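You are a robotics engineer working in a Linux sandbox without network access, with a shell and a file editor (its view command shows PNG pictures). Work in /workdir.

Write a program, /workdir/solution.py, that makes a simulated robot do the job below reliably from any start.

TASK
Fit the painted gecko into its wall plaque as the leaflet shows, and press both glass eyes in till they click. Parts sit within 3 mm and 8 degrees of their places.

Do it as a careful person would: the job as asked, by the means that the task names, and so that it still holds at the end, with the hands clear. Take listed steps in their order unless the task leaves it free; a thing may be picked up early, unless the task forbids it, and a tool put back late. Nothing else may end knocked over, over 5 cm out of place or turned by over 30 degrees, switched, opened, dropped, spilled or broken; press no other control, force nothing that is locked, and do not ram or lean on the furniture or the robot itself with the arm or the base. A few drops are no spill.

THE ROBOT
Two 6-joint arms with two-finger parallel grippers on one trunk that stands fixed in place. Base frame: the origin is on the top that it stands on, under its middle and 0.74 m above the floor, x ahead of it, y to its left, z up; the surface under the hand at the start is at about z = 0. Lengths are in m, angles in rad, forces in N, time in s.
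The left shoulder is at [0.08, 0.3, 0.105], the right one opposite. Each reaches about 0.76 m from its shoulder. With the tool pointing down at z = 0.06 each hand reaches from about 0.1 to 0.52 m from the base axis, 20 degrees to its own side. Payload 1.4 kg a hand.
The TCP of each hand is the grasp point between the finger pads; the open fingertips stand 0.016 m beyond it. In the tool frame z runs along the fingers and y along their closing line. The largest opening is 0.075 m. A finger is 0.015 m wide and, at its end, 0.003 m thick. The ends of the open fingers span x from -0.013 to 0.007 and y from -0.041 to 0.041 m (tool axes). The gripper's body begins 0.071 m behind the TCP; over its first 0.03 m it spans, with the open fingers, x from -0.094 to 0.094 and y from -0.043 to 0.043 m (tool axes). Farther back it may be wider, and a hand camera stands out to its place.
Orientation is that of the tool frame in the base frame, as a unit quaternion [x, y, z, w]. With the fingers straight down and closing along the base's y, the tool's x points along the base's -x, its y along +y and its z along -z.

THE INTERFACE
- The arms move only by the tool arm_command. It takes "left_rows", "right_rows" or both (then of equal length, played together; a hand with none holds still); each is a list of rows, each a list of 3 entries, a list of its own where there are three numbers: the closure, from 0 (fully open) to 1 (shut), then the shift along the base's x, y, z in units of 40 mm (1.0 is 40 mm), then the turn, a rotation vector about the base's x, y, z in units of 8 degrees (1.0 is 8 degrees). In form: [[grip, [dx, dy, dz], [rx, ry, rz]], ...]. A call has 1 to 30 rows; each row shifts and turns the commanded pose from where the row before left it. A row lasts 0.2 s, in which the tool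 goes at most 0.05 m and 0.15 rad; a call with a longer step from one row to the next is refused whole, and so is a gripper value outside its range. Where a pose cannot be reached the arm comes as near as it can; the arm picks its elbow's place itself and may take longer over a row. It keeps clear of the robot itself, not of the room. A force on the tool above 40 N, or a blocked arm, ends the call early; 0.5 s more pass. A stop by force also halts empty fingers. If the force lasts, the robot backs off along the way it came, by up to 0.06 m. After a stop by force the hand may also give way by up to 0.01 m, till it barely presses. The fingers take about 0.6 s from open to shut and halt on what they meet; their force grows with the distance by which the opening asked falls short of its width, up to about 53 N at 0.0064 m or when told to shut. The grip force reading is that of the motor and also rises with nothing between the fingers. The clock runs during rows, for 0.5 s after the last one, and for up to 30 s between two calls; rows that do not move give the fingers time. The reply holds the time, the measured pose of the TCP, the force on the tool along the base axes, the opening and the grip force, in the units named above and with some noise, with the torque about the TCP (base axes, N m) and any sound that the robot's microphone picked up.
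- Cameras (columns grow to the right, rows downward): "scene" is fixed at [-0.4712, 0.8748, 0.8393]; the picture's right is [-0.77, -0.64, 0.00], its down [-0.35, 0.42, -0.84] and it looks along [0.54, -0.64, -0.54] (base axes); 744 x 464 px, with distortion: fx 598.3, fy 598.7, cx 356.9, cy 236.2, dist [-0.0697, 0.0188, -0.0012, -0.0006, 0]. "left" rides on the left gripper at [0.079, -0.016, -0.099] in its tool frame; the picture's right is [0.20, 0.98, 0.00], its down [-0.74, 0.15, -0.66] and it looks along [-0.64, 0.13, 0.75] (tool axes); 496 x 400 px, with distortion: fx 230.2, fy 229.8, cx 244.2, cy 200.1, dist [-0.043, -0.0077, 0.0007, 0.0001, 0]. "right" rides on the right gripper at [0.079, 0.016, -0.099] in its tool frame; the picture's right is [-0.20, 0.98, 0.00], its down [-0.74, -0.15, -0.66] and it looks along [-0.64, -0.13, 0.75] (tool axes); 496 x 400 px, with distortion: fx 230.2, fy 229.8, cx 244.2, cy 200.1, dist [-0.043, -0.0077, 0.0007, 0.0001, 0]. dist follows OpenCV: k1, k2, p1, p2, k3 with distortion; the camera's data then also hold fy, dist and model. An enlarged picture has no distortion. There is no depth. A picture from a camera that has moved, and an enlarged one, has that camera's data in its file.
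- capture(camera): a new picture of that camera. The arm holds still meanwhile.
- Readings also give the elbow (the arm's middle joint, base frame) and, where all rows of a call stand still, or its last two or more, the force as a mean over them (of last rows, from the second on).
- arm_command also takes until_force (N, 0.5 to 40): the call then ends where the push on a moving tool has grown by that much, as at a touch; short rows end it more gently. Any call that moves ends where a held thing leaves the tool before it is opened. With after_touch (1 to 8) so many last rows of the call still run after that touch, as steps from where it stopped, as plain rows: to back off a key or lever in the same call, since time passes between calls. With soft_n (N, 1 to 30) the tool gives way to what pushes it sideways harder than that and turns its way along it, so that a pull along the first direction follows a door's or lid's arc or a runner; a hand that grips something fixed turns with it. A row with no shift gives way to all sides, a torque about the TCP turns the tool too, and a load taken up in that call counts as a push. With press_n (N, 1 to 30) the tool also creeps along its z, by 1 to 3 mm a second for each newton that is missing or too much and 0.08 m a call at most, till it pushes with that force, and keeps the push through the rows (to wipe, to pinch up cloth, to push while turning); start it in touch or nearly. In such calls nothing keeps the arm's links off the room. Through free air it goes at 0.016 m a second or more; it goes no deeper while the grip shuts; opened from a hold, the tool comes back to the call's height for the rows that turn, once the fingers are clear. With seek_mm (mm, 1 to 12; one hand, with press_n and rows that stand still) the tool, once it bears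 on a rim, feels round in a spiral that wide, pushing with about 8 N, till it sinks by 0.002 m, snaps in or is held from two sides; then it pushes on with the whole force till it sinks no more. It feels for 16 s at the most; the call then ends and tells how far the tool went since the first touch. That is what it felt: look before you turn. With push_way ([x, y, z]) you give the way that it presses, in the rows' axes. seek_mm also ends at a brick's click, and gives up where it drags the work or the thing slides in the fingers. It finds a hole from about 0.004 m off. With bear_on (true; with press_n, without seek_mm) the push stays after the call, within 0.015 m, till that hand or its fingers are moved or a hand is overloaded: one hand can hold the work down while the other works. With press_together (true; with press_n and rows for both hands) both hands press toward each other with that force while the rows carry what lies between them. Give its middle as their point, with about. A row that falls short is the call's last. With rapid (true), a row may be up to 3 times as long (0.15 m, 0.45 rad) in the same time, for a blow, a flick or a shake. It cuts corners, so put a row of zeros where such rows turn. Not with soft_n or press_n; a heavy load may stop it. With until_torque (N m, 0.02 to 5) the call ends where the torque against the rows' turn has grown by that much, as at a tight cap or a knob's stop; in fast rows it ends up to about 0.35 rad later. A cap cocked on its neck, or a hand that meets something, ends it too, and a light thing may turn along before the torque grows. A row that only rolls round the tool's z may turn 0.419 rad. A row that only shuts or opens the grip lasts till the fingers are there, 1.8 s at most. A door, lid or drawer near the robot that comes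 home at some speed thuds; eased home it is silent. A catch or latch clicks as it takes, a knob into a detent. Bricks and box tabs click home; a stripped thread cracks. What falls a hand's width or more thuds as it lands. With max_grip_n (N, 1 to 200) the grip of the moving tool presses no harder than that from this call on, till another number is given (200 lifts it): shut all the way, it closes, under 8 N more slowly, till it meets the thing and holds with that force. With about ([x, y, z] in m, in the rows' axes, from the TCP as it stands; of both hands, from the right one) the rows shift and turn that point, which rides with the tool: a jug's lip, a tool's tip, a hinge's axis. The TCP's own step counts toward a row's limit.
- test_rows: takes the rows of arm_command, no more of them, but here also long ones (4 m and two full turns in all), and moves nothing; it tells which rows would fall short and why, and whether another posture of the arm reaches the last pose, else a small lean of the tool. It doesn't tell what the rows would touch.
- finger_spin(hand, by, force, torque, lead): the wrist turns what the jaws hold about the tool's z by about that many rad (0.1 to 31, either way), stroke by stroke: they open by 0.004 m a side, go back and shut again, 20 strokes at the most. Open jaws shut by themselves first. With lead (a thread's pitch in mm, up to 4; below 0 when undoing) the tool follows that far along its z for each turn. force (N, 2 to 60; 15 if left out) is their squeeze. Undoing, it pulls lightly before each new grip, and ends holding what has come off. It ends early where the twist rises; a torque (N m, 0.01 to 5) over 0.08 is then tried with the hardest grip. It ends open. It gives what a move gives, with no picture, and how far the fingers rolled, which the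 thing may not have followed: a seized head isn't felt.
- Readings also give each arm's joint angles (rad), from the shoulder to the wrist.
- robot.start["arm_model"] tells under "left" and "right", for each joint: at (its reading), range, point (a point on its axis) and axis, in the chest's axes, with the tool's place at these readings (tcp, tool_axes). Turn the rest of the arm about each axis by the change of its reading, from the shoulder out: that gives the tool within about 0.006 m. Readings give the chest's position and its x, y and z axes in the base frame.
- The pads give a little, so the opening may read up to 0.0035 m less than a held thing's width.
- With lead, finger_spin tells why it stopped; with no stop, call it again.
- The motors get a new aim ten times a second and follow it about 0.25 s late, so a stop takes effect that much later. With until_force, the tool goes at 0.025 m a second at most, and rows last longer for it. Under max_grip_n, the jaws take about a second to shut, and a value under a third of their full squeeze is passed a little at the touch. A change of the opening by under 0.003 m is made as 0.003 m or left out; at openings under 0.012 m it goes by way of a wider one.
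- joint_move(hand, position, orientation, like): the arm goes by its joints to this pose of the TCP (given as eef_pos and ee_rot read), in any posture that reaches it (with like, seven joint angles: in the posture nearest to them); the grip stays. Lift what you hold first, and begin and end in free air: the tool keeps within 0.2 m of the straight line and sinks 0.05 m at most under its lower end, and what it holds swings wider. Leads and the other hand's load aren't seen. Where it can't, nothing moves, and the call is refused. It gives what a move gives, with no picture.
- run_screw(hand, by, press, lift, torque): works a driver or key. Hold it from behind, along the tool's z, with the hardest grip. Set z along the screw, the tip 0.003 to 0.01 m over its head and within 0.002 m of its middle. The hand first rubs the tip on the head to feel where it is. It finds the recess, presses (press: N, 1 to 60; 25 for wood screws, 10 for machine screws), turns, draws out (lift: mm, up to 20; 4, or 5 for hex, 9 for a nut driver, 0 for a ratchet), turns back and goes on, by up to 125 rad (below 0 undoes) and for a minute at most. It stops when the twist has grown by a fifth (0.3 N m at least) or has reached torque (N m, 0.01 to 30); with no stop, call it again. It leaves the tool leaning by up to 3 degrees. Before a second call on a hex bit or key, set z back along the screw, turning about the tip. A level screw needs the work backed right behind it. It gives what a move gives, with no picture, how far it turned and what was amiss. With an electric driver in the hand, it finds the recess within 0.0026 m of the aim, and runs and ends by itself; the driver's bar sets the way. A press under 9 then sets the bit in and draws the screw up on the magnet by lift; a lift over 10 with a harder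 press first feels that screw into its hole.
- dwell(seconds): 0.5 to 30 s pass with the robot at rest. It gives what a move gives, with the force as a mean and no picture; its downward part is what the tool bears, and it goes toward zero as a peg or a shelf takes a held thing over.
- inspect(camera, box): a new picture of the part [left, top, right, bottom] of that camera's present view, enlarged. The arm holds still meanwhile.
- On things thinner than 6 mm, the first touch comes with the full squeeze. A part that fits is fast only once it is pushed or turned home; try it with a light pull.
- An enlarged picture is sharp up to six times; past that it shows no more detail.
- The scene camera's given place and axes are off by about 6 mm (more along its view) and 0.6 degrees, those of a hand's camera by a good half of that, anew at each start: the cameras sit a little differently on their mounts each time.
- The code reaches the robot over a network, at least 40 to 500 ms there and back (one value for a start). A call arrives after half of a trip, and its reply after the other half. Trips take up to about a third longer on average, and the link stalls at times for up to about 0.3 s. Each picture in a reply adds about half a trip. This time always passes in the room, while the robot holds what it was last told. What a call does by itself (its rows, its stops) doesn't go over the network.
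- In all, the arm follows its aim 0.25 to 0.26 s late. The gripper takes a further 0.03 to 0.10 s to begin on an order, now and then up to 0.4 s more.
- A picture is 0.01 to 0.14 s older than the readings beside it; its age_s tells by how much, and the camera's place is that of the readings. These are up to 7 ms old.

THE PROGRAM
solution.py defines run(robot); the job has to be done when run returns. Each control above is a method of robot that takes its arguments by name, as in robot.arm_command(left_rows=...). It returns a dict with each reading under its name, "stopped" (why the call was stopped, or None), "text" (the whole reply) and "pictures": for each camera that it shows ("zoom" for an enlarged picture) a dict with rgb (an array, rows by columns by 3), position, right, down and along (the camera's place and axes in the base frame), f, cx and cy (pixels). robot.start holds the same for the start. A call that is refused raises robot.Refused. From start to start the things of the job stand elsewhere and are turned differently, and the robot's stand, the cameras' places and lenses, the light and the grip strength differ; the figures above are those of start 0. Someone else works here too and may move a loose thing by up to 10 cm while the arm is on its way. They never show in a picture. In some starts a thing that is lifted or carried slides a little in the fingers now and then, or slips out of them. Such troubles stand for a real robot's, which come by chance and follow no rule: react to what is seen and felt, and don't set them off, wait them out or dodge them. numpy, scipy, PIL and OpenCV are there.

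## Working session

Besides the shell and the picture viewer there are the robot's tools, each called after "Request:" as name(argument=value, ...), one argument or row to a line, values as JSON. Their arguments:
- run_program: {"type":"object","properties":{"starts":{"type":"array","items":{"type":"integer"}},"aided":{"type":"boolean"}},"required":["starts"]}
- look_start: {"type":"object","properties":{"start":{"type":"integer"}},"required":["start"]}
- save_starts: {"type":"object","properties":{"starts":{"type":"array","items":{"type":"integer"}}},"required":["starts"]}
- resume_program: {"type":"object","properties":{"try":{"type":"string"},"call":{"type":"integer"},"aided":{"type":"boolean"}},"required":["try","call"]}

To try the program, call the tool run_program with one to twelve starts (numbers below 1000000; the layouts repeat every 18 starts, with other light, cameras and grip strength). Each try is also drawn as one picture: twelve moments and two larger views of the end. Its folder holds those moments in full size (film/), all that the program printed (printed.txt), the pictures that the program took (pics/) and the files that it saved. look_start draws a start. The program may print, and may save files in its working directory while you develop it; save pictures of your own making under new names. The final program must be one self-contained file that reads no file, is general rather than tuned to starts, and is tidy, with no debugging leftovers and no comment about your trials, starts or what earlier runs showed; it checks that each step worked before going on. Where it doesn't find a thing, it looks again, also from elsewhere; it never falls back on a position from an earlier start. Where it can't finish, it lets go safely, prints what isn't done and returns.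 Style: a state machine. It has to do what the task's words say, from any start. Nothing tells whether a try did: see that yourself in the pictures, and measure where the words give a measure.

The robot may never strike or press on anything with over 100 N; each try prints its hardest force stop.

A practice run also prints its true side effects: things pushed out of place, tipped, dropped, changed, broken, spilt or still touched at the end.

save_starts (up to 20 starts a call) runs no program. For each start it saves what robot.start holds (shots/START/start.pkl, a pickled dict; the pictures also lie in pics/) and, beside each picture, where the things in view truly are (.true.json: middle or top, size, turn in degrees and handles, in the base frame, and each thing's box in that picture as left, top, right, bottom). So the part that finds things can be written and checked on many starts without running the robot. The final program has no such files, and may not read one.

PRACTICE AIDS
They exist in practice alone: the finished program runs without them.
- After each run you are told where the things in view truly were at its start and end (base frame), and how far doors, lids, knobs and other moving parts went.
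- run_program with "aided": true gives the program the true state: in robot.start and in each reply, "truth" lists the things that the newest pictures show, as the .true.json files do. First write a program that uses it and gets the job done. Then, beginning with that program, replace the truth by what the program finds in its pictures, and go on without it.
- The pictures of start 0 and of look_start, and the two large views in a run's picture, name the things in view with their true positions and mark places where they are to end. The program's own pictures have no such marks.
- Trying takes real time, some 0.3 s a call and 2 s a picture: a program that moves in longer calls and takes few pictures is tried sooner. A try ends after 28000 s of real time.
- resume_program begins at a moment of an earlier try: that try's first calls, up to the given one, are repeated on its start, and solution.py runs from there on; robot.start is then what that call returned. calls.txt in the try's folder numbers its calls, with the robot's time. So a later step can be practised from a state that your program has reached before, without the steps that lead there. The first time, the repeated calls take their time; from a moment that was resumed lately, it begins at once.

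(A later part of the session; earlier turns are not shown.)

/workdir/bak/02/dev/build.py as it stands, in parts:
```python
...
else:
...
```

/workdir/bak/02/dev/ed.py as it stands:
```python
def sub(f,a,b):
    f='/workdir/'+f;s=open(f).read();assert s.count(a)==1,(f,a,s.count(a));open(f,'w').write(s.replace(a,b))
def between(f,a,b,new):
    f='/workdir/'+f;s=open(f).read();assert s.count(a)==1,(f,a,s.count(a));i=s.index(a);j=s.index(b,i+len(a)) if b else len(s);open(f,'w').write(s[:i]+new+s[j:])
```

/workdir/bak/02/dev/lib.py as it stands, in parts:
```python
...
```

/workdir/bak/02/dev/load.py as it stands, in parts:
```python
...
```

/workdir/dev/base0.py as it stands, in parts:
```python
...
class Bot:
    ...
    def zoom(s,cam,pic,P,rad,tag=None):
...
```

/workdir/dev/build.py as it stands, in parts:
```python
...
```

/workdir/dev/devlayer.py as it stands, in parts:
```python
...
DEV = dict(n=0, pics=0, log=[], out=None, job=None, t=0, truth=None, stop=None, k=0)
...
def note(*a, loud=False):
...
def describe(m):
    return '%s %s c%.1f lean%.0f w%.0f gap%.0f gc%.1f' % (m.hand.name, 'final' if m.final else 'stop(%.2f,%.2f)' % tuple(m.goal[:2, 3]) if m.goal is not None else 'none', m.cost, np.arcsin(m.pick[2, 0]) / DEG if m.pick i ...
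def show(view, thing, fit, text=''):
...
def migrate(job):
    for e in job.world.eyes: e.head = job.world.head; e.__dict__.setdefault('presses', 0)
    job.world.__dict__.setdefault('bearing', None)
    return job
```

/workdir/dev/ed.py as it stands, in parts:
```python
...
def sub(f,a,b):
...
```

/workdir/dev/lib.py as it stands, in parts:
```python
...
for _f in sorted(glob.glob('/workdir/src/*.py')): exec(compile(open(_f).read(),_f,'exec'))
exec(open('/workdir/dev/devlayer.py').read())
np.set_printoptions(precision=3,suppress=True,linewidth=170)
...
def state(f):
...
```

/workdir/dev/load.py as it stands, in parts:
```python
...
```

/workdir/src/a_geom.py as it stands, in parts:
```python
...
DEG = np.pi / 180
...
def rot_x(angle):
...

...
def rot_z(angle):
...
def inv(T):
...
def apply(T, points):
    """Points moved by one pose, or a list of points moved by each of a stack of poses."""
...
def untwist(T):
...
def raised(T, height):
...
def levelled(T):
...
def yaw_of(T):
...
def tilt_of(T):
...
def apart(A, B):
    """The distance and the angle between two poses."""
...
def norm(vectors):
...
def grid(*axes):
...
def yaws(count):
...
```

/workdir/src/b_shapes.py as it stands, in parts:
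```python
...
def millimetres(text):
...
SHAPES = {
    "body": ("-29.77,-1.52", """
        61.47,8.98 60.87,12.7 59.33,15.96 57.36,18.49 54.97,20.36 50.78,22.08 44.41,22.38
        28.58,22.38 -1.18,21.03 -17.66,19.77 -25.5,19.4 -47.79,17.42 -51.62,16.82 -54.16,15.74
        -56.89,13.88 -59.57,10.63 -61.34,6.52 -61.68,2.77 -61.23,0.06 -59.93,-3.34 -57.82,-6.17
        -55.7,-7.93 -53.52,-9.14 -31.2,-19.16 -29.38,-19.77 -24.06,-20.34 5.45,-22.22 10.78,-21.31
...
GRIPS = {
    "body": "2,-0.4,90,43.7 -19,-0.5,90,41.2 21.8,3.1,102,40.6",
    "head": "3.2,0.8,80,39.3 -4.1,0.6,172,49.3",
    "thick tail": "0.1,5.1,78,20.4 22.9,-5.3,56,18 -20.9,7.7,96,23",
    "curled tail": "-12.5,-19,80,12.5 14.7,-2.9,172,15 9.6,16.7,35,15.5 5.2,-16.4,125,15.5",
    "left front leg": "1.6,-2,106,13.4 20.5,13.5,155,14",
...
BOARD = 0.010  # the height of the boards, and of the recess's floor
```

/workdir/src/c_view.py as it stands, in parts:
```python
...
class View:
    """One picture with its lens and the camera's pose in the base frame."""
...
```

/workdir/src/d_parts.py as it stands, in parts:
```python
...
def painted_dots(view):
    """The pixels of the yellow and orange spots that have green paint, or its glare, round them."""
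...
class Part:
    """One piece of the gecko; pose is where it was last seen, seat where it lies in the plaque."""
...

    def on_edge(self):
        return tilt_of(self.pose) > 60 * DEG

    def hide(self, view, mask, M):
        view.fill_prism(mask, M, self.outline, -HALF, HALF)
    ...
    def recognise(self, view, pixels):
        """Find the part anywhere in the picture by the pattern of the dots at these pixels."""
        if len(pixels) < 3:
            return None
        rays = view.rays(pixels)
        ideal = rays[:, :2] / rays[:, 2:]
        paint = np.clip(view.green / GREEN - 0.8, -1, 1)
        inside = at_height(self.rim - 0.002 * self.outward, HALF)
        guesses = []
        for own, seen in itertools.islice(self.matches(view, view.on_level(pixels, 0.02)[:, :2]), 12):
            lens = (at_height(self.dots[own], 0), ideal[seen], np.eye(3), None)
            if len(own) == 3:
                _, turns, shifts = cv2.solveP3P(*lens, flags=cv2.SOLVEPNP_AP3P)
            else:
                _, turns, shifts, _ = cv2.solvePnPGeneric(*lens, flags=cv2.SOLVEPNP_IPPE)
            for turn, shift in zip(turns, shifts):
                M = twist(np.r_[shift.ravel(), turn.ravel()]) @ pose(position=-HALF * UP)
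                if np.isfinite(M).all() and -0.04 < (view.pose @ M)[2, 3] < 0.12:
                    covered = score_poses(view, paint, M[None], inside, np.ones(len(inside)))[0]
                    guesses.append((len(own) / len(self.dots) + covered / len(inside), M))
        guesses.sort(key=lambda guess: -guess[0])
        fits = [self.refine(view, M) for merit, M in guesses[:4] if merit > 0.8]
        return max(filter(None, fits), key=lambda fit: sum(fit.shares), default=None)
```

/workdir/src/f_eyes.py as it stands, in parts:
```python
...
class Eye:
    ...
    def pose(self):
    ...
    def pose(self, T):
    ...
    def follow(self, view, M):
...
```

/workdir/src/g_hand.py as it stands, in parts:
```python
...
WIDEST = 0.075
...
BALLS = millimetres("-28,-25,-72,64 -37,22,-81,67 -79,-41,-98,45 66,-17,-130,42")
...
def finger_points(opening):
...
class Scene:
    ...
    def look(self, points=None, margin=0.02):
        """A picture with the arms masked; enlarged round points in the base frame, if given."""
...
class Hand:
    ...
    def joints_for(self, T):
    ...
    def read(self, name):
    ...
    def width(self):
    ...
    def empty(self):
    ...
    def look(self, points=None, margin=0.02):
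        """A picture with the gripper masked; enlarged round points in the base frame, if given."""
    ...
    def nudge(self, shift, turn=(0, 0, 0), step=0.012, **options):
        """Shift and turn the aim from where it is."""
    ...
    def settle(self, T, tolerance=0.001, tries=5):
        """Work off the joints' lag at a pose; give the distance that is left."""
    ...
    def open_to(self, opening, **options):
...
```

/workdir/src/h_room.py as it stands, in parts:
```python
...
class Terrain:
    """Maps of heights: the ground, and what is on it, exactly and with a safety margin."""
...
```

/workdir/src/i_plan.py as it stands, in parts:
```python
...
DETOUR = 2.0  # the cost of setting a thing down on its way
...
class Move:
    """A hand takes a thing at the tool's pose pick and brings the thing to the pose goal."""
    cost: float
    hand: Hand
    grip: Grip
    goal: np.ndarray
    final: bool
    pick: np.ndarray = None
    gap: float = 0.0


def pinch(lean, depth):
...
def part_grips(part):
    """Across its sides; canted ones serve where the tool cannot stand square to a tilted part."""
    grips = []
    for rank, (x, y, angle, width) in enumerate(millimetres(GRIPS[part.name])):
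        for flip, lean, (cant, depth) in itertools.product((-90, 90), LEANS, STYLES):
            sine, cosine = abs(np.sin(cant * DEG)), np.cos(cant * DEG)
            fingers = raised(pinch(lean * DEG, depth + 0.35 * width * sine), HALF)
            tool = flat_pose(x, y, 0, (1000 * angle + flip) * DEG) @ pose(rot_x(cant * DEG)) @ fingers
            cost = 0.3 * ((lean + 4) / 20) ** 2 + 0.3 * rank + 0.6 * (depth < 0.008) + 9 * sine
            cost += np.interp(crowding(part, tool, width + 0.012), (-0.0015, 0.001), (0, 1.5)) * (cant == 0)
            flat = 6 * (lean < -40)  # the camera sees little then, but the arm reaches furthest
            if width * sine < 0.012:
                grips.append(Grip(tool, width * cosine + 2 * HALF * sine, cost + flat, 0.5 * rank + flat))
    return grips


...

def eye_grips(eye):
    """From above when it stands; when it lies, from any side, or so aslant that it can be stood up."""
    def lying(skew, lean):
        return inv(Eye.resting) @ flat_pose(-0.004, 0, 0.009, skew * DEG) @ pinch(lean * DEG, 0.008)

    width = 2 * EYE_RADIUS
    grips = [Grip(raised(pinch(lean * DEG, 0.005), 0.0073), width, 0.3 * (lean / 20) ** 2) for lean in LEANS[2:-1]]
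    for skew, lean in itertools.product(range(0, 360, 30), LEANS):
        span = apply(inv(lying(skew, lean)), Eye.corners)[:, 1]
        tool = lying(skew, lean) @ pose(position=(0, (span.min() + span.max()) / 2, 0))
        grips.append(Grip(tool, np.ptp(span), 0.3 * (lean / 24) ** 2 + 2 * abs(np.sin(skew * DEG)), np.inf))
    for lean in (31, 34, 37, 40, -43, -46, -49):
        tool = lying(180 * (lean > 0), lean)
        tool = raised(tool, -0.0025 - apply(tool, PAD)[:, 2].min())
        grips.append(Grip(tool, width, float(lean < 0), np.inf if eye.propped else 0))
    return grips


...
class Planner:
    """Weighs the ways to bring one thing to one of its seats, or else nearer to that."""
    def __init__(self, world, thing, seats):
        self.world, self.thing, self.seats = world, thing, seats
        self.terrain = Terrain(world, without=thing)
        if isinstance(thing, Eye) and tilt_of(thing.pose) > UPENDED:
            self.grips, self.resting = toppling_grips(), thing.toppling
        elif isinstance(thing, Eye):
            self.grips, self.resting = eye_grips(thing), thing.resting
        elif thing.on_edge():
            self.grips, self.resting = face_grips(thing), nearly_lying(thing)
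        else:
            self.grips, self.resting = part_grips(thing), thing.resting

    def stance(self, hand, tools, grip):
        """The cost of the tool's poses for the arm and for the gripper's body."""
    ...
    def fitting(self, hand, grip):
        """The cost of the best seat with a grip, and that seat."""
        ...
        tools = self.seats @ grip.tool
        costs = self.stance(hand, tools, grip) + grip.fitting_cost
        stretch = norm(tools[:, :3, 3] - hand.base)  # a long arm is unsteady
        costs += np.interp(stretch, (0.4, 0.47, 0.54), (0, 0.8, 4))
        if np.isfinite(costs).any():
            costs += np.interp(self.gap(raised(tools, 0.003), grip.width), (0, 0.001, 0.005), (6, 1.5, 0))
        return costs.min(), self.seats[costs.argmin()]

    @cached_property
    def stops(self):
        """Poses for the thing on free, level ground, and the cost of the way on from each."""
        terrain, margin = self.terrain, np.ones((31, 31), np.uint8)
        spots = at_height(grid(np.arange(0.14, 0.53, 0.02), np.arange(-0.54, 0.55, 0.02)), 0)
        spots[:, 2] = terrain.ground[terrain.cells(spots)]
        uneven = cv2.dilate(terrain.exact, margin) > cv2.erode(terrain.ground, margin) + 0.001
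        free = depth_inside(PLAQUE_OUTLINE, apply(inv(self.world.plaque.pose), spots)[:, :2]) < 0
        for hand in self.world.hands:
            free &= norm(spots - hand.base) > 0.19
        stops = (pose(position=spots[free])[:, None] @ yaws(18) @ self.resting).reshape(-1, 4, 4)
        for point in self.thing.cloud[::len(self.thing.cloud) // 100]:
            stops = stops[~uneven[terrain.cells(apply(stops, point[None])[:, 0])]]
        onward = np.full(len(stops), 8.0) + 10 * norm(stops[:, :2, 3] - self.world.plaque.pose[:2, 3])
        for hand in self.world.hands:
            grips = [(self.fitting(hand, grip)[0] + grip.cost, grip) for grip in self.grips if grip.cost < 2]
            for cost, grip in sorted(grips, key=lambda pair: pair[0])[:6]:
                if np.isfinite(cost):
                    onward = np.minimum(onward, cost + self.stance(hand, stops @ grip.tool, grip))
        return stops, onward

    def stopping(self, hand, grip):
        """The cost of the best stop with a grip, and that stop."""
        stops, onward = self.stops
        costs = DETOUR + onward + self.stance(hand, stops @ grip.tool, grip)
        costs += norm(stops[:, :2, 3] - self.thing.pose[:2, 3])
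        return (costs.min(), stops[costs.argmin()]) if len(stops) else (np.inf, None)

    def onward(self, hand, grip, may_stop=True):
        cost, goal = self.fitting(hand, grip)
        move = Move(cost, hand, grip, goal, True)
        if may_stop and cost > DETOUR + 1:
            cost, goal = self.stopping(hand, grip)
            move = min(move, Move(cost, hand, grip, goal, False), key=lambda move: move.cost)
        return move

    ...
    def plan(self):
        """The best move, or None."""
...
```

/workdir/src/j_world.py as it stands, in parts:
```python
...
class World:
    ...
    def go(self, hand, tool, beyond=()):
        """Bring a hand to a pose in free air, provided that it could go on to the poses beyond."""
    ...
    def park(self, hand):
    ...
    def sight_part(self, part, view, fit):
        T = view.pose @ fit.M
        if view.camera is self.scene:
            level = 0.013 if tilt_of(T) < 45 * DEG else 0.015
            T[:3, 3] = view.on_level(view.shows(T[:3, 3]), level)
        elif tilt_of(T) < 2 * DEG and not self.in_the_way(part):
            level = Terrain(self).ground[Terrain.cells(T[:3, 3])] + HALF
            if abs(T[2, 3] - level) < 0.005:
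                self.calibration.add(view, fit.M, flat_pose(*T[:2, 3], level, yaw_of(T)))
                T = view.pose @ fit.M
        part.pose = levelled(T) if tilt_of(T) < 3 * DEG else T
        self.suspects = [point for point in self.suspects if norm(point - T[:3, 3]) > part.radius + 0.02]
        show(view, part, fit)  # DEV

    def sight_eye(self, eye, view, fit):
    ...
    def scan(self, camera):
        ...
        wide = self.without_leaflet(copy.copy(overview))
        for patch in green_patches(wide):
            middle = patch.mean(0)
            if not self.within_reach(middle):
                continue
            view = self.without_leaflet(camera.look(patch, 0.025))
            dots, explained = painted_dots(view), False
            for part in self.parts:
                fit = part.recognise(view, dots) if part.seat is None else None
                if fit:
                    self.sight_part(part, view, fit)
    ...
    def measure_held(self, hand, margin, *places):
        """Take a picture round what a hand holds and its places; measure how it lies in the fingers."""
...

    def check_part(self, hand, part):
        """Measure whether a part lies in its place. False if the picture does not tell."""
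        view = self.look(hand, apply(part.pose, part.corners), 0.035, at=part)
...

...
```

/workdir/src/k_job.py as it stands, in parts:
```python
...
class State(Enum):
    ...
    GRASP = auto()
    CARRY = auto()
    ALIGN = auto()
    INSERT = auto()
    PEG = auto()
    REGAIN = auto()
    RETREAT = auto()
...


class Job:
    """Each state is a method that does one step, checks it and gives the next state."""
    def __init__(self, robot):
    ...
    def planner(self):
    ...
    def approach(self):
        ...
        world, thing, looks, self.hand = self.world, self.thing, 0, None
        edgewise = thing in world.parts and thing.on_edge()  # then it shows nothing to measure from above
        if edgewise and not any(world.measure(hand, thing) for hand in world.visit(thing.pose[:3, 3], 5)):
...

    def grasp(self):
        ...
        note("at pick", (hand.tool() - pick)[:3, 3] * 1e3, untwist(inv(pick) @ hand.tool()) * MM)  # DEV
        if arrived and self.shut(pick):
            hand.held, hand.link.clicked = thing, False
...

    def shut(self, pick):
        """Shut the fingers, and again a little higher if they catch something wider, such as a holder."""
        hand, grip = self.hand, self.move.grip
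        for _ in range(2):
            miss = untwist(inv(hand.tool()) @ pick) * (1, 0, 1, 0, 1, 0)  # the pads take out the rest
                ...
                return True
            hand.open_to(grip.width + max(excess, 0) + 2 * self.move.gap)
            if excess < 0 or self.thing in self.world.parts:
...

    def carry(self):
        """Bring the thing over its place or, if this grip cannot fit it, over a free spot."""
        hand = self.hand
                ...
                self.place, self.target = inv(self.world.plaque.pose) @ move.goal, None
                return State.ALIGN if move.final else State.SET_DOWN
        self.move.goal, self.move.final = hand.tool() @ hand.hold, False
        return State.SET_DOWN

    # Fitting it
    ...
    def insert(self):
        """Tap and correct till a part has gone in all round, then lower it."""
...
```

```bash
cd /workdir && cat dev/ed.py && mkdir -p bak/11 && python3 - <<'E'
import sys; sys.path.insert(0,'dev')
from ed import sub
sub('d_parts','''    def __init__(self, name):
        place, self.outline, dots = map(millimetres, SHAPES[name])
        self.name, self.pose, self.seat = name, None, None
        self.place = pose(position=(*place[0], BOARD))
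        self.dots, self.radii = dots[:, :2], dots[:, 2]
''','''    def __init__(self, name):
        self.name, self.pose, self.seat = name, None, None
        self.place = pose(position=(*millimetres(SHAPES[name][0])[0], BOARD))
        self.take_shape(1)

    def take_shape(self, face):
        """Let the front (1) or the back (-1) be the top of the part's frame. The back has the same dots."""
        _, outline, dots = map(millimetres, SHAPES[self.name])
        self.face, self.outline = face, outline[::face] * (1, face)
        self.dots, self.radii = dots[:, :2] * (1, face), dots[:, 2]
''')
sub('d_parts','''    def alike(self):
        return self.pose[None]
''','''    def turn_frame_over(self):
        self.take_shape(-self.face)
        self.pose = None if self.pose is None else self.pose @ OVER

    def alike(self):
        return self.pose[None]
''')
sub('d_parts','''GREEN = 0.02  # from here on View.green is the gecko's paint
''','''GREEN = 0.02  # from here on View.green is the gecko's paint
OVER = pose(rot_x(np.pi))  # between the frames of a part's two faces
''')
E
cat > dev/t_lost.py <<'E'
import sys,json,glob,numpy as np,cv2,time
sys.path.insert(0,'/workdir')
src=''.join(open(f).read() for f in sorted(glob.glob('/workdir/src/*.py')))
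src=''.join(l for l in src.splitlines(True) if not l.rstrip().endswith('# DEV'))
exec(src)
np.set_printoptions(precision=3,suppress=True,linewidth=200)
def load(f):
    d=json.load(open(f[:-4]+'.json'));d['rgb']=cv2.imread(f)[:,:,::-1]
    return View(d)
if __name__=='__main__':
    P='runs/034_start4021/pics/'
    part=Part('thick tail');t=time.time();part.turn_frame_over();print(time.time()-t)
    b=Part('body');t=time.time();b.turn_frame_over();print(time.time()-t)
    for f in sorted(glob.glob(P+'*zoom.png')):
        n=int(f.split('/')[-1][:3])
        if n<213: continue
        v=load(f);d=painted_dots(v);fit=part.recognise(v,d)
        W=v.pose@fit.M if fit else None
        if fit: print(n,len(d),fit and (W[:3,3],round(tilt_of(W)/DEG),round(yaw_of(W)/DEG),list(map(int,fit.counts)),np.array(fit.shares)))
E
python3 dev/t_lost.py; nproc
```

```text
import glob
def _f(f): return '/workdir/'+f if '/' in f else glob.glob('/workdir/src/'+f+'*')[0]
def sub(f,a,b):
    f=_f(f);s=open(f).read();assert s.count(a)==1,(f,a,s.count(a));open(f,'w').write(s.replace(a,b))
def between(f,a,b,new):
    f=_f(f);s=open(f).read();assert s.count(a)==1,(f,a,s.count(a));i=s.index(a);j=s.index(b,i+len(a)) if b else len(s);open(f,'w').write(s[:i]+new+s[j:])
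0.014508247375488281
0.01061391830444336
236 8 (array([ 0.248, -0.105,  0.015]), 11, 137, [96, 73], array([1., 1.]))
240 9 (array([ 0.257, -0.112,  0.012]), 13, 136, [96, 67], array([1., 1.]))
248 8 (array([ 0.25 , -0.109,  0.014]), 12, 137, [96, 68], array([1., 1.]))
252 9 (array([ 0.256, -0.101,  0.016]), 12, 137, [96, 81], array([1., 1.]))
257 10 (array([ 0.243, -0.104,  0.012]), 12, 137, [96, 64], array([1., 1.]))
261 8 (array([ 0.257, -0.112,  0.015]), 12, 136, [96, 60], array([1.   , 0.967]))
273 9 (array([ 0.248, -0.115,  0.012]), 13, 137, [96, 63], array([0.99 , 0.984]))
287 8 (array([ 0.25 , -0.107,  0.016]), 12, 137, [96, 63], array([1., 1.]))
327 5 (array([ 0.255, -0.103,  0.007]), 12, 135, [57, 37], array([1., 1.]))
354 9 (array([ 0.248, -0.115,  0.013]), 13, 138, [96, 60], array([0.99 , 0.983]))
381 8 (array([ 0.25 , -0.107,  0.016]), 12, 137, [96, 63], array([1., 1.]))
389 10 (array([ 0.243, -0.098,  0.015]), 11, 137, [96, 73], array([1., 1.]))
468 7 (array([ 0.255, -0.103,  0.008]), 12, 135, [50, 32], array([1., 1.]))
486 10 (array([ 0.247, -0.105,  0.01 ]), 12, 137, [96, 62], array([1., 1.]))
490 9 (array([ 0.263, -0.116,  0.008]), 13, 136, [96, 58], array([1., 1.]))
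491 8 (array([ 0.263, -0.115,  0.007]), 13, 136, [96, 59], array([1., 1.]))
2
```

```bash
cd /workdir && cat > dev/t_back.py <<'E'
import sys
sys.path.insert(0,'/workdir/dev')
from t_lost import *
parts=[Part(n) for n in SHAPES]
for p in parts: p.turn_frame_over()
for run in sys.argv[1:]:
    fs=sorted(glob.glob(run+'/pics/*zoom.png'))
    fs=fs[:28]+fs[28::6]
    for f in fs:
        v=load(f);d=painted_dots(v)
        for p in parts:
            fit=p.recognise(v,d)
            if fit:
                W=v.pose@fit.M
                print(f[5:],p.name,W[:3,3],'tilt',round(tilt_of(W)/DEG),list(map(int,fit.counts)),np.array(fit.shares),flush=True)
    print(run,len(fs),'done',flush=True)
E
R=$(ls -d runs/033_* runs/034_* | grep -v 4021); A=$(echo "$R" | head -9); B=$(echo "$R" | tail -8)
(OMP_NUM_THREADS=1 python3 dev/t_back.py $A > /tmp/a.txt 2>&1 &  OMP_NUM_THREADS=1 python3 dev/t_back.py $B > /tmp/b.txt 2>&1; wait); cat /tmp/a.txt /tmp/b.txt
```

```text
runs/033_start4014 47 done
runs/033_start4015 50 done
runs/033_start4016 48 done
runs/033_start4017 49 done
runs/033_start4018 46 done
runs/033_start4019 44 done
runs/034_start4020 45 done
034_start4022/pics/099_zoom.png thick tail [ 0.213 -0.153  0.018] tilt 90 [96, 66] [1.    0.606]
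runs/034_start4022 50 done
runs/034_start4023 49 done
034_start4024/pics/061_zoom.png right front leg [0.214 0.196 0.142] tilt 20 [72, 21] [0.792 0.571]
runs/034_start4024 46 done
runs/034_start4025 52 done
runs/034_start4026 49 done
runs/034_start4027 50 done
runs/034_start4028 48 done
runs/034_start4029 48 done
runs/034_start4030 48 done
runs/034_start4031 47 done
```

```bash
cd /workdir && grep -n "on_edge\|resting\b" src/*.py | head -20; sed -n '/^class Eye/,/def hide/p' src/f_eyes.py; python3 - <<'E'
import sys; sys.path.insert(0,'dev')
from ed import sub
# perception
sub('d_parts','''        self.place = pose(position=(*millimetres(SHAPES[name][0])[0], BOARD))
''','''        self.place = pose(position=(*millimetres(SHAPES[name][0])[0], BOARD))
        self.on_edge = False  # whether it stood on its side when it was last seen at rest
''')
sub('d_parts','''        self.pose = None if self.pose is None else self.pose @ OVER
''','''        self.pose = self.pose @ OVER
''')
sub('d_parts','''    def on_edge(self):
        return tilt_of(self.pose) > 60 * DEG

''','')
sub('d_parts','''        return max(filter(None, fits), key=lambda fit: sum(fit.shares), default=None)
''','''        return max(filter(None, fits), key=lambda fit: sum(fit.shares), default=None)

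    def find(self, view, pixels):
        """Recognise the part; a missing one also by its back, if that is beyond doubt."""
        for face in (1, -1) if self.pose is None else (self.face,):
            self.take_shape(face)
            fit = self.recognise(view, pixels)
            if fit and (face > 0 or fit.shares[0] > 0.9):
                return fit
        return None
''')
sub('j_world','''                fit = part.recognise(view, dots) if part.seat is None else None
''','''                fit = part.find(view, dots) if part.seat is None else None
''')
sub('j_world','''        part.pose = levelled(T) if tilt_of(T) < 3 * DEG else T
        self.suspects = [point for point in self.suspects if norm(point - T[:3, 3]) > part.radius + 0.02]
        show(view, part, fit)  # DEV
''','''        part.pose, part.on_edge = levelled(T) if tilt_of(T) < 3 * DEG else T, tilt_of(T) > 60 * DEG
        self.suspects = [point for point in self.suspects if norm(point - T[:3, 3]) > part.radius + 0.02]
        show(view, part, fit, "face %d" % part.face)  # DEV
        if part.on_edge and part.face < 0:
            part.turn_frame_over()
''')
sub('j_world','''    def check_part(self, hand, part):
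''','''    def measure_offered(self, hand, front):
        """Look at the front of a part that the other hand holds out. False if it is not there."""
        view = hand.look(apply(front.pose, front.corners), 0.03)
        lens, guess = view.pose, inv(view.pose) @ front.pose
        view.pose = front.resting @ inv(guess)  # as if it lay on the table
        fit = front.follow(view, guess, 0.012)
        view.pose = lens  # DEV
        show(view, front, fit)  # DEV
        if fit:
            note("offered", untwist(inv(guess) @ fit.M) * MM)  # DEV
            front.pose = lens @ fit.M
        return fit is not None

    def check_part(self, hand, part):
''')
# planning
sub('i_plan','''    pick: np.ndarray = None
    gap: float = 0.0
''','''    pick: np.ndarray = None
    gap: float = 0.0
    taking: Grip = None  # with which the other hand is to take the thing over there
''')
sub('i_plan','''    for rank, (x, y, angle, width) in enumerate(millimetres(GRIPS[part.name])):
''','''    for rank, (x, y, angle, width) in enumerate(millimetres(GRIPS[part.name]) * (1, part.face, part.face, 1)):
''')
sub('i_plan','''def eye_grips(eye):
''','''def meetings(giver):
    """Poses in the air between the arms at which a part has its top towards one of them."""
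    yaw, tilt = grid((-20, 0, 20), (70, 90, 110)).T * DEG
    places = pose(rot_z(yaw) @ rot_x(-giver.side * tilt), grid((0.24, 0.32), (0,), (0.09, 0.13))[:, None])
    return (places[:, :, None] @ yaws(18)).reshape(-1, 4, 4)


def hindrance(giver, giving, taking):
    """The cost of two hands' nearness with grips on a part's back and front."""
    tools = (giving.tool, OVER @ taking.tool)
    first, second = (apply(tool, np.vstack([finger_points(grip.width + gap) for gap in (0, 0.008, 0.016)]))
                     for tool, grip in zip(tools, (giving, taking)))
    fingers = KDTree(first).query(second)[0].min()
    first, second = (apply(tool, BALLS[:, :3] * (1, side, 1)) for tool, side in zip(tools, (giver.side, -giver.side)))
    bodies = (norm(first[:, None] - second) - BALLS[:, 3:] - BALLS[:, 3]).min()
    return (np.interp(fingers, (0.004, 0.008, 0.015), (3, 0.6, 0), left=np.inf)
            + np.interp(bodies, (0.005, 0.03), (2, 0), left=np.inf))


def eye_grips(eye):
''')
sub('i_plan','''        self.terrain = Terrain(world, without=thing)
        if isinstance''','''        self.terrain = Terrain(world, without=thing)
        self.face_down = isinstance(thing, Part) and thing.face < 0
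        if isinstance''')
sub('i_plan','elif thing.on_edge():','elif thing.on_edge:')
sub('i_plan','''    def onward(self, hand, grip, may_stop=True):
        cost, goal = self.fitting(hand, grip)
        move = Move(cost, hand, grip, goal, True)
        if may_stop and cost > DETOUR + 1:
''','''    @cached_property
    def takings(self):
        """For each giving hand, the other's grips on the part's front and their costs at every meeting."""
        grips = [grip for grip in part_grips(Part(self.thing.name)) if grip.cost < 1.5]
        return {giver: [(grip, self.stance(taker, meetings(giver) @ OVER @ grip.tool, grip)
                         + grip.cost + min(self.fitting(taker, grip)[0], DETOUR + 3)) for grip in grips]
                for giver, taker in itertools.permutations(self.world.hands)}

    def passing(self, hand, grip):
        """The best move to a meeting at which the other hand turns a part over by taking its front."""
        goals, grips = meetings(hand), [taking for taking, _ in self.takings[hand]]
        costs = np.array([costs + hindrance(hand, grip, taking) for taking, costs in self.takings[hand]])
        costs += self.stance(hand, goals @ grip.tool, grip) + grip.fitting_cost
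        which, best = np.unravel_index(costs.argmin(), costs.shape)
        return Move(costs.min(), hand, grip, goals[best], False, taking=grips[which])

    def onward(self, hand, grip, may_stop=True):
        cost, goal = self.fitting(hand, grip)
        move = self.passing(hand, grip) if self.face_down else Move(cost, hand, grip, goal, True)
        if may_stop and move.cost > DETOUR + (8 if self.face_down else 1):
''')
# states
sub('k_job','''    CARRY = auto()
''','''    CARRY = auto()
    MEET = auto()
    TAKE_OVER = auto()
    BACK_OFF = auto()
''')
sub('k_job','thing in world.parts and thing.on_edge()','thing in world.parts and thing.on_edge')
sub('k_job','''        """Bring the thing over its place or, if this grip cannot fit it, over a free spot."""''',
'''        """Bring the thing over its place; if this grip cannot fit it, to the other hand or over a free spot."""''')
sub('k_job','''                return State.ALIGN if move.final else State.SET_DOWN
        self.move.goal, self.move.final = hand.tool() @ hand.hold, False
        return State.SET_DOWN
''','''                return State.ALIGN if move.final else State.MEET if move.taking else State.SET_DOWN
        self.move.goal, self.move.final = hand.tool() @ hand.hold, False
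        return State.SET_DOWN

    # Turning over a part that lay face down

    def other_hand(self):
        return next(hand for hand in self.world.hands if hand is not self.hand)

    def meet(self):
        """Bring the other hand before the front of the part."""
        world, taker, grip = self.world, self.other_hand(), self.move.taking
        if self.hand.empty():
            return State.REGAIN
        world.measure_held(self.hand, 0.02)
        taker.opening = min(grip.width + 0.014, WIDEST)
        far, near = self.thing.pose @ OVER @ raised(grip.tool, np.array([[0.09], [0.02]]))
        return State.TAKE_OVER if world.go(taker, far, [near]) else State.BACK_OFF

    def take_over(self):
        """Close in by what the taking hand's camera shows; open the giving hand once the other holds."""
        world, part, giver, taker = self.world, self.thing, self.hand, self.other_hand()
        grip, front = self.move.taking, Part(part.name)
        front.pose = part.pose @ OVER
        for distance in (0.045, 0.02, 0.012, 0):
            if not world.measure_offered(taker, front):
                return State.BACK_OFF
            tool = front.pose @ raised(grip.tool, distance)
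            if not taker.move(tool, step=0.008) or taker.settle(tool, 0.0012, 3) > 0.004:
                return State.BACK_OFF
            note("taker at", untwist(inv(tool) @ taker.tool()) * MM, taker.read("force"))  # DEV
        if giver.empty() or not self.shut(taker, grip, tool, 0.007):
            return State.BACK_OFF
        part.turn_frame_over()
        giver.held, taker.held, self.hand, self.move.grip = None, part, taker, grip
        giver.open_to(giver.width() + 0.012)
        giver.nudge(-0.08 * front.pose[:3, 2], step=0.01)
        giver.open_to(WIDEST)
        world.measure_held(taker, 0.02)
        print(f"The {part.name} lay face down and has been passed to the other hand.")
        return State.CARRY

    def back_off(self):
        """Part the hands after a meeting has failed."""
        taker, move = self.other_hand(), self.move
        note("BACK OFF", self.hand.width(), taker.width(), loud=True)  # DEV
        if apart(taker.tool(), self.thing.pose)[0] < 0.09:
            taker.nudge(-0.08 * self.thing.pose[:3, 2], step=0.01)
        taker.open_to(WIDEST)
        self.world.park(taker)
        self.world.setbacks.append((self.hand, move.goal @ move.grip.tool, 3))
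        move.grip.fitting_cost += 2
        return State.CARRY
''')
sub('k_job','''        if arrived and self.shut(pick):''','''        if arrived and self.shut(hand, move.grip, pick, move.gap):''')
sub('k_job','''    def shut(self, pick):
        """Shut the fingers, and again a little higher if they catch something wider, such as a holder."""
        hand, grip = self.hand, self.move.grip
''','''    def shut(self, hand, grip, pick, gap):
        """Shut the fingers, and again a little higher if they catch something wider, such as a holder."""
''')
sub('k_job','max(excess, 0) + 2 * self.move.gap)','max(excess, 0) + 2 * gap)')
E
ls runs | grep -v "^03[34]" | tail -12; ls runs/030_start*/state | head -40 | tr '\n' ' '
```

```text
src/d_parts.py:60:    resting = pose(position=HALF * UP)
src/d_parts.py:90:    def on_edge(self):
src/f_eyes.py:52:    resting = pose(rot_y(-88 * DEG), EYE_RADIUS * UP)
src/g_hand.py:375:        """Move the joints evenly through a list of joint angles, resting at each."""
src/i_plan.py:84:        return inv(Eye.resting) @ flat_pose(-0.004, 0, 0.009, skew * DEG) @ pinch(lean * DEG, 0.008)
src/i_plan.py:112:            self.grips, self.resting = toppling_grips(), thing.toppling
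src/i_plan.py:114:            self.grips, self.resting = eye_grips(thing), thing.resting
src/i_plan.py:115:        elif thing.on_edge():
src/i_plan.py:116:            self.grips, self.resting = face_grips(thing), nearly_lying(thing)
src/i_plan.py:118:            self.grips, self.resting = part_grips(thing), thing.resting
src/i_plan.py:164:        stops = (pose(position=spots[free])[:, None] @ yaws(18) @ self.resting).reshape(-1, 4, 4)
src/j_world.py:145:            axes = rot_z(np.arctan2(-T[1, 2], -T[0, 2])) @ Eye.resting[:3, :3]
src/k_job.py:169:        edgewise = thing in world.parts and thing.on_edge()  # then it shows nothing to measure from above
class Eye:
    """One glass eye; pose is where it was last seen, seat where it stands in the head."""

    name, radius = "eye", 0.011
    resting = pose(rot_y(-88 * DEG), EYE_RADIUS * UP)
    toppling = pose(rot_y(125 * DEG), 0.009 * UP)  # from here it falls on its side
    corners, sole = np.r_[GLASS, PEG], np.zeros((1, 3))
    cloud = np.linspace(corners, EYE_MIDDLE, 6).reshape(-1, 3)

    def __init__(self, head):
        self.head, self.pose = head, None
        self.sightings, self.propped = [], False

    @property
    def pose(self):
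        if self.seat is None:
            return self.loose_pose
        return None if self.head.pose is None else self.head.pose @ self.seat

    @pose.setter
    def pose(self, T):
        self.loose_pose, self.seat, self.home, self.presses = T, None, False, 0

    def sit_in(self, socket):
        self.seat = pose(position=socket + 0.0014 * UP)

    def standing(self):
        return tilt_of(self.pose) < 45 * DEG

    def alike(self):
        """The poses that the eye's turning round its own axis allows a grip to start from."""
        return self.pose @ yaws(24 if abs(self.pose[2, 2]) > 0.7 else 1)

    @staticmethod
    def hide(view, mask, M):
030_start2017
030_start3012
030_start3013
030_start3014
030_start3015
030_start3016
030_start3017
030_start3018
030_start3019
030_start3020
031_start3019
032_start3014
runs/030_start2015/state: 0000_PREPARE.pkl 0007_CALIBRATE.pkl 0045_SURVEY.pkl 0073_APPROACH.pkl 0073_CHOOSE.pkl 0078_GRASP.pkl 0090_CARRY.pkl 0092_SET_DOWN.pkl 0097_RELEASE.pkl 0101_CHECK.pkl 0102_APPROACH.pkl 0102_CHOOSE.pkl 0105_GRASP.pkl 0119_CARRY.pkl 0121_ALIGN.pkl 0125_INSERT.pkl 0129_RELEASE.pkl 0133_CHECK.pkl 0134_APPROACH.pkl 0134_CHOOSE.pkl 0139_GRASP.pkl 0147_CARRY.pkl 0149_SET_DOWN.pkl 0153_RELEASE.pkl 0157_CHECK.pkl 0158_APPROACH.pkl 0158_CHOOSE.pkl 0163_GRASP.pkl 0170_CARRY.pkl 0172_ALIGN.pkl 0176_INSERT.pkl 0182_RELEASE.pkl 0186_CHECK.pkl 0187_APPROACH.pkl 0187_CHOOSE.pkl 0190_GRASP.pkl 0200_CARRY.pkl 0202_ALIGN.pkl 0206_INSERT.pkl 
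```

```bash
cd /workdir && python3 - <<'E'
import sys; sys.path.insert(0,'dev')
from ed import sub
sub('d_parts','''        self.pose = self.pose @ OVER
''','''        self.pose = self.pose @ OVER

    def other_side(self):
        twin = copy.copy(self)
        twin.turn_frame_over()
        return twin
''')
sub('i_plan','part_grips(Part(self.thing.name))','part_grips(self.thing.other_side())')
sub('k_job','''        grip, front = self.move.taking, Part(part.name)
        front.pose = part.pose @ OVER
''','''        grip, front = self.move.taking, part.other_side()
''')
sub('dev/devlayer.py','''    job.world.__dict__.setdefault('bearing', None)
''','''    job.world.__dict__.setdefault('bearing', None)
    for p in job.world.parts:
        p.__dict__.setdefault('face', 1); p.__dict__.setdefault('on_edge', p.pose is not None and tilt_of(p.pose) > 60 * DEG)
''')
sub('dev/devlayer.py',"""'%s %s c%.1f lean%.0f w%.0f gap%.0f gc%.1f' % (m.hand.name, 'final' if m.final else""","""'%s %s c%.1f lean%.0f w%.0f gap%.0f gc%.1f' % (m.hand.name, 'final' if m.final else 'pass(%.2f,%.2f,%.2f) taker lean %.0f' % (*m.goal[:3, 3], np.arcsin(m.taking.tool[2, 0]) / DEG) if getattr(m, 'taking', None) else""")
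E
cat > dev/t_pass.py <<'E'
from lib import *
for run in sys.argv[1:]:
    f=sorted(glob.glob(run+'/state/*_CHOOSE.pkl'))[0]
    job=state(f);w=job.world
    for p in w.parts:
        if p.on_edge: continue
        p.take_shape(-1);job.thing=p;job.clearing=False
        t=time.time();pl=job.planner();m=pl.plan()
        s=''
        if m and m.taking:
            a=m.goal@m.grip.tool;b=m.goal@OVER@m.taking.tool;o=[h for h in w.hands if h is not m.hand][0]
            s='hind %.2f jA %s jB %s'%(hindrance(m.hand,m.grip,m.taking),m.hand.joints_for(a).round(1),o.joints_for(b).round(1))
        print(run[-4:],p.name,m and describe(m),'%.1fs'%(time.time()-t),s,flush=True)
        p.take_shape(1)
E
cd dev && OMP_NUM_THREADS=1 python3 t_pass.py ../runs/030_start3012 ../runs/030_start3017
```

```text
3012 body right pass(0.32,0.00,0.13) taker lean -12 c2.5 lean-24 w41 gap7 gc0.6 5.8s hind 0.52 jA [ 0.5  0.   2.7 -1.1  0.7 -1.8] jB [-0.4  0.3  2.6 -1.2 -1.   1.8]
3012 head right pass(0.32,0.00,0.13) taker lean 0 c1.7 lean0 w39 gap7 gc0.0 2.6s hind 0.00 jA [ 0.4  0.3  2.5 -1.3  1.2 -1. ] jB [-0.4  0.1  2.6 -1.2 -1.1 -0.5]
3012 thick tail right pass(0.32,0.00,0.13) taker lean -24 c3.5 lean24 w18 gap7 gc0.9 6.6s hind 0.52 jA [ 0.9 -0.2  2.7 -0.7  0.1  0.8] jB [-0.4  0.3  2.1  0.3 -1.1  1.6]
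3012 curled tail left pass(0.32,0.00,0.13) taker lean 0 c4.1 lean-24 w16 gap7 gc0.9 16.4s hind 0.57 jA [-0.4  0.5  1.7  0.9 -1.1  1.6] jB [ 0.8 -0.1  2.9 -1.3  0.5  0.7]
3012 left front leg left pass(0.32,0.00,0.13) taker lean -36 c5.7 lean-24 w14 gap7 gc0.6 7.2s hind 0.64 jA [-0.7 -0.1  2.9 -1.1 -0.1  1.8] jB [ 0.4  0.1  2.1  0.3  1.  -1.6]
3012 right front leg right stop(0.18,-0.10) c3.5 lean0 w15 gap7 gc0.3 4.7s 
3012 left hind leg right stop(0.34,-0.22) c2.9 lean0 w14 gap7 gc0.0 5.0s 
3012 right hind leg left stop(0.34,0.50) c3.4 lean6 w14 gap7 gc0.1 4.9s 
3017 body left pass(0.32,0.00,0.13) taker lean -24 c4.0 lean-24 w41 gap7 gc0.6 8.5s hind 0.16 jA [-0.4  0.3  2.7 -1.4 -1.2 -1.5] jB [ 0.4  0.4  2.5 -1.3  1.2 -1.6]
3017 head right pass(0.32,0.00,0.13) taker lean 0 c1.7 lean0 w49 gap7 gc0.3 2.6s hind 0.00 jA [ 0.4  0.3  2.4 -1.1  1.2 -0.9] jB [-0.5  0.1  2.7 -1.2 -1.1 -0.7]
3017 thick tail right pass(0.32,0.00,0.13) taker lean -24 c3.7 lean-24 w18 gap7 gc0.6 7.6s hind 0.65 jA [ 0.6  0.2  2.8 -1.4  0.2 -1.7] jB [-0.4  0.2  2.4 -0.6 -1.1  1.6]
3017 curled tail left pass(0.32,0.00,0.13) taker lean 0 c3.8 lean-24 w12 gap7 gc0.9 4.9s hind 0.66 jA [-0.4  0.2  2.2  0.4 -1.1  1.6] jB [ 0.4  0.3  2.7 -1.3  0.8 -1.2]
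3017 left front leg left pass(0.32,0.00,0.13) taker lean -36 c6.4 lean-24 w14 gap7 gc0.6 7.5s hind 0.64 jA [-0.7 -0.1  2.9 -1.1 -0.1  1.8] jB [ 0.4  0.2  2.1  0.4  1.  -1.6]
3017 right front leg right pass(0.32,0.00,0.13) taker lean -24 c3.9 lean-15 w13 gap7 gc0.3 2.0s hind 0.80 jA [ 0.4  0.3  2.2  0.2  1.2 -1.6] jB [-0.4  0.3  2.7 -1.4 -1.2 -1.6]
3017 left hind leg right stop(0.22,-0.10) c3.0 lean0 w14 gap7 gc0.0 5.2s 
3017 right hind leg left stop(0.28,0.40) c4.0 lean0 w16 gap7 gc0.3 7.2s 
```

```bash
cd /workdir && python3 - <<'E'
import sys; sys.path.insert(0,'dev')
from ed import sub
sub('i_plan','''        if may_stop and move.cost > DETOUR + (8 if self.face_down else 1):
''','''        if may_stop and move.cost > DETOUR + 1:
''')
sub('i_plan','''        for hand in self.world.hands:
            grips = [(self.fitting''','''        for hand in () if self.face_down else self.world.hands:
            grips = [(self.fitting''')
E
cat > dev/t_pass2.py <<'E'
from lib import *
class G: side=1
for n in SHAPES:
    p=Part(n);p.pose=pose();b=p.other_side()
    A=[g for g in part_grips(b) if g.cost<2];B=[g for g in part_grips(p) if g.cost<2]
    R=[]
    for a in A:
        for t in B:
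            h=hindrance(G,a,t)
            if np.isfinite(h): R.append((h+a.cost+t.cost,h,a,t))
    R.sort(key=lambda r:r[0])
    print(n,len(A),len(B),len(R))
    for c,h,a,t in R[:4]:
        d=lambda g:'(%.0f,%.0f,%.1f) w%.0f lean %.0f c%.1f'%(*(g.tool[:3,3]*1e3),g.width*1e3,np.arcsin(g.tool[2,0])/DEG,g.cost)
        print('   %.2f h%.2f'%(c,h),d(a),'|',d(t))
E
cd dev && OMP_NUM_THREADS=1 python3 t_pass2.py & cd /workdir/dev && OMP_NUM_THREADS=1 python3 t_pass.py ../runs/030_start3012 ../runs/030_start3017 | grep leg > /tmp/a.txt; wait; cat /tmp/a.txt
```

```text
body 72 72 3660
   0.86 h0.53 (3,0,15.5) w44 lean 0 c0.0 | (-20,-0,15.5) w41 lean 0 c0.3
   0.86 h0.53 (-20,0,15.5) w41 lean 0 c0.3 | (3,-0,15.5) w44 lean 0 c0.0
   0.86 h0.46 (4,0,16.6) w44 lean -12 c0.0 | (-21,-0,16.6) w41 lean -12 c0.3
   0.86 h0.46 (-21,0,16.6) w41 lean -12 c0.3 | (4,-0,16.6) w44 lean -12 c0.0
head 48 48 1460
   0.32 h0.00 (4,-1,15.5) w39 lean 0 c0.0 | (-4,1,15.5) w49 lean 0 c0.3
   0.32 h0.00 (2,-1,15.5) w39 lean 0 c0.0 | (-4,-0,15.5) w49 lean 0 c0.3
   0.32 h0.00 (2,-1,15.5) w39 lean 0 c0.0 | (-4,1,15.5) w49 lean 0 c0.3
   0.32 h0.00 (-4,-1,15.5) w49 lean 0 c0.3 | (2,1,15.5) w39 lean 0 c0.0
thick tail 72 72 3676
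   0.92 h0.00 (24,6,15.5) w18 lean 0 c0.3 | (-22,8,15.5) w23 lean 0 c0.6
   0.92 h0.00 (24,6,15.5) w18 lean 0 c0.3 | (-20,8,15.5) w23 lean 0 c0.6
   0.92 h0.00 (22,5,15.5) w18 lean 0 c0.3 | (-22,8,15.5) w23 lean 0 c0.6
   0.92 h0.00 (22,5,15.5) w18 lean 0 c0.3 | (-20,8,15.5) w23 lean 0 c0.6
curled tail 89 89 3946
   1.34 h0.64 (8,-19,16.6) w16 lean -12 c0.6 | (-15,-19,16.6) w12 lean -12 c0.0
   1.34 h0.64 (-15,19,16.6) w12 lean -12 c0.0 | (8,19,16.6) w16 lean -12 c0.6
   1.47 h0.52 (7,-20,17.0) w16 lean -24 c0.9 | (-15,-19,16.6) w12 lean -12 c0.0
   1.47 h0.52 (-15,19,16.6) w12 lean -12 c0.0 | (7,20,17.0) w16 lean -24 c0.9
left front leg 48 48 1058
   1.51 h0.61 (-2,3,17.0) w13 lean -24 c0.3 | (22,17,17.0) w14 lean -24 c0.6
   1.51 h0.61 (22,-17,17.0) w14 lean -24 c0.6 | (-2,-3,17.0) w13 lean -24 c0.3
   1.71 h0.71 (21,-15,19.1) w14 lean -12 c0.9 | (-1,-3,16.6) w13 lean -12 c0.0
   1.71 h0.71 (-1,3,16.6) w13 lean -12 c0.0 | (21,15,19.1) w14 lean -12 c0.9
right front leg 47 47 788
   2.12 h0.53 (4,-4,19.1) w13 lean -12 c0.6 | (13,-22,19.1) w15 lean -12 c0.9
   2.12 h0.53 (13,22,19.1) w15 lean -12 c0.9 | (4,4,19.1) w13 lean -12 c0.6
   2.20 h0.95 (4,-4,19.1) w13 lean -12 c0.6 | (12,-24,17.0) w15 lean -24 c0.6
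   2.20 h0.95 (12,24,17.0) w15 lean -24 c0.6 | (4,4,19.1) w13 lean -12 c0.6
left hind leg 47 47 870
   2.12 h0.53 (-2,6,19.1) w14 lean -12 c0.6 | (-17,20,19.1) w16 lean -12 c0.9
   2.12 h0.53 (-17,-20,19.1) w16 lean -12 c0.9 | (-2,-6,19.1) w14 lean -12 c0.6
   2.20 h0.95 (-17,-20,19.1) w16 lean -12 c0.9 | (-0,-7,17.0) w14 lean -24 c0.3
   2.20 h0.95 (-0,7,17.0) w14 lean -24 c0.3 | (-17,20,19.1) w16 lean -12 c0.9
right hind leg 46 46 733
   2.17 h0.58 (-1,-5,19.1) w14 lean -12 c0.6 | (-12,-22,19.1) w16 lean -12 c0.9
   2.17 h0.58 (-12,22,19.1) w16 lean -12 c0.9 | (-1,5,19.1) w14 lean -12 c0.6
   2.42 h0.57 (0,-6,19.5) w14 lean -24 c0.9 | (-12,-22,19.1) w16 lean -12 c0.9
   2.42 h0.57 (-12,22,19.1) w16 lean -12 c0.9 | (0,6,19.5) w14 lean -24 c0.9
3012 left front leg left pass(0.32,0.00,0.13) taker lean -36 c5.7 lean-24 w14 gap7 gc0.6 8.5s hind 0.64 jA [-0.7 -0.1  2.9 -1.1 -0.1  1.8] jB [ 0.4  0.1  2.1  0.3  1.  -1.6]
3012 right front leg right pass(0.32,0.00,0.13) taker lean -12 c3.9 lean-12 w13 gap7 gc0.6 4.2s hind 1.17 jA [ 0.4  0.3  2.6 -1.4  1.  -1.6] jB [-0.4  0.3  2.6 -1.5 -1.4 -1.6]
3012 left hind leg right pass(0.32,0.00,0.13) taker lean -12 c3.6 lean-12 w14 gap7 gc0.6 5.1s hind 1.17 jA [ 0.4  0.5  2.3 -1.4  1.4 -1.6] jB [-0.6  0.1  2.8 -1.4 -0.8 -1.7]
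3012 right hind leg left pass(0.32,0.00,0.13) taker lean -24 c4.7 lean-13 w16 gap7 gc1.2 5.0s hind 0.57 jA [-0.4  0.3  2.7 -1.3 -1.2 -1.9] jB [ 0.4  0.3  2.1  0.3  1.2 -1.6]
3017 left front leg left pass(0.32,0.00,0.13) taker lean -36 c6.4 lean-24 w14 gap7 gc0.6 6.6s hind 0.64 jA [-0.7 -0.1  2.9 -1.1 -0.1  1.8] jB [ 0.4  0.2  2.1  0.4  1.  -1.6]
3017 right front leg right pass(0.32,0.00,0.13) taker lean -24 c3.9 lean-15 w13 gap7 gc0.3 1.5s hind 0.80 jA [ 0.4  0.3  2.2  0.2  1.2 -1.6] jB [-0.4  0.3  2.7 -1.4 -1.2 -1.6]
3017 left hind leg right pass(0.32,0.00,0.13) taker lean -12 c3.5 lean-12 w14 gap7 gc0.6 4.0s hind 1.17 jA [ 0.4  0.3  2.6 -1.3  1.  -1.5] jB [-0.4  0.2  2.6 -1.2 -1.3 -1.7]
3017 right hind leg left pass(0.32,0.00,0.13) taker lean -24 c5.5 lean-12 w14 gap7 gc0.6 6.9s hind 0.58 jA [-0.4  0.4  2.1  0.3 -1.3  1.7] jB [ 0.4  0.3  2.7 -1.2  1.2  1.8]
```

```bash
cd /workdir && cat > dev/x_flip.py <<'E'
DEV['stop']=lambda job: DEV['n']>2500
FLIP=set(SHAPES)
_pinit=Planner.__init__
def _p(self,world,thing,seats):
    _pinit(self,world,thing,seats)
    if isinstance(thing,Part) and thing.name in FLIP and not thing.on_edge:
        self.face_down=thing.face>0
        if thing.face<0: self.seats=self.seats[:0]
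Planner.__init__=_p
_check=Job.check
def _c(self):
    t=self.thing
    if isinstance(t,Part) and t.name in FLIP and t.face<0:
        FLIP.discard(t.name);print('-- laid face down:',t.name);return State.SEARCH
    return _check(self)
Job.check=_c
_rep=report
def report(w):
    _rep(w)
DEV['stop']=lambda job: DEV['n']>2500 or all(p.seat is not None for p in job.world.parts)
E
python3 dev/build.py dev dev/x_flip.py
```

```text
2826 lines 142702 bytes
```

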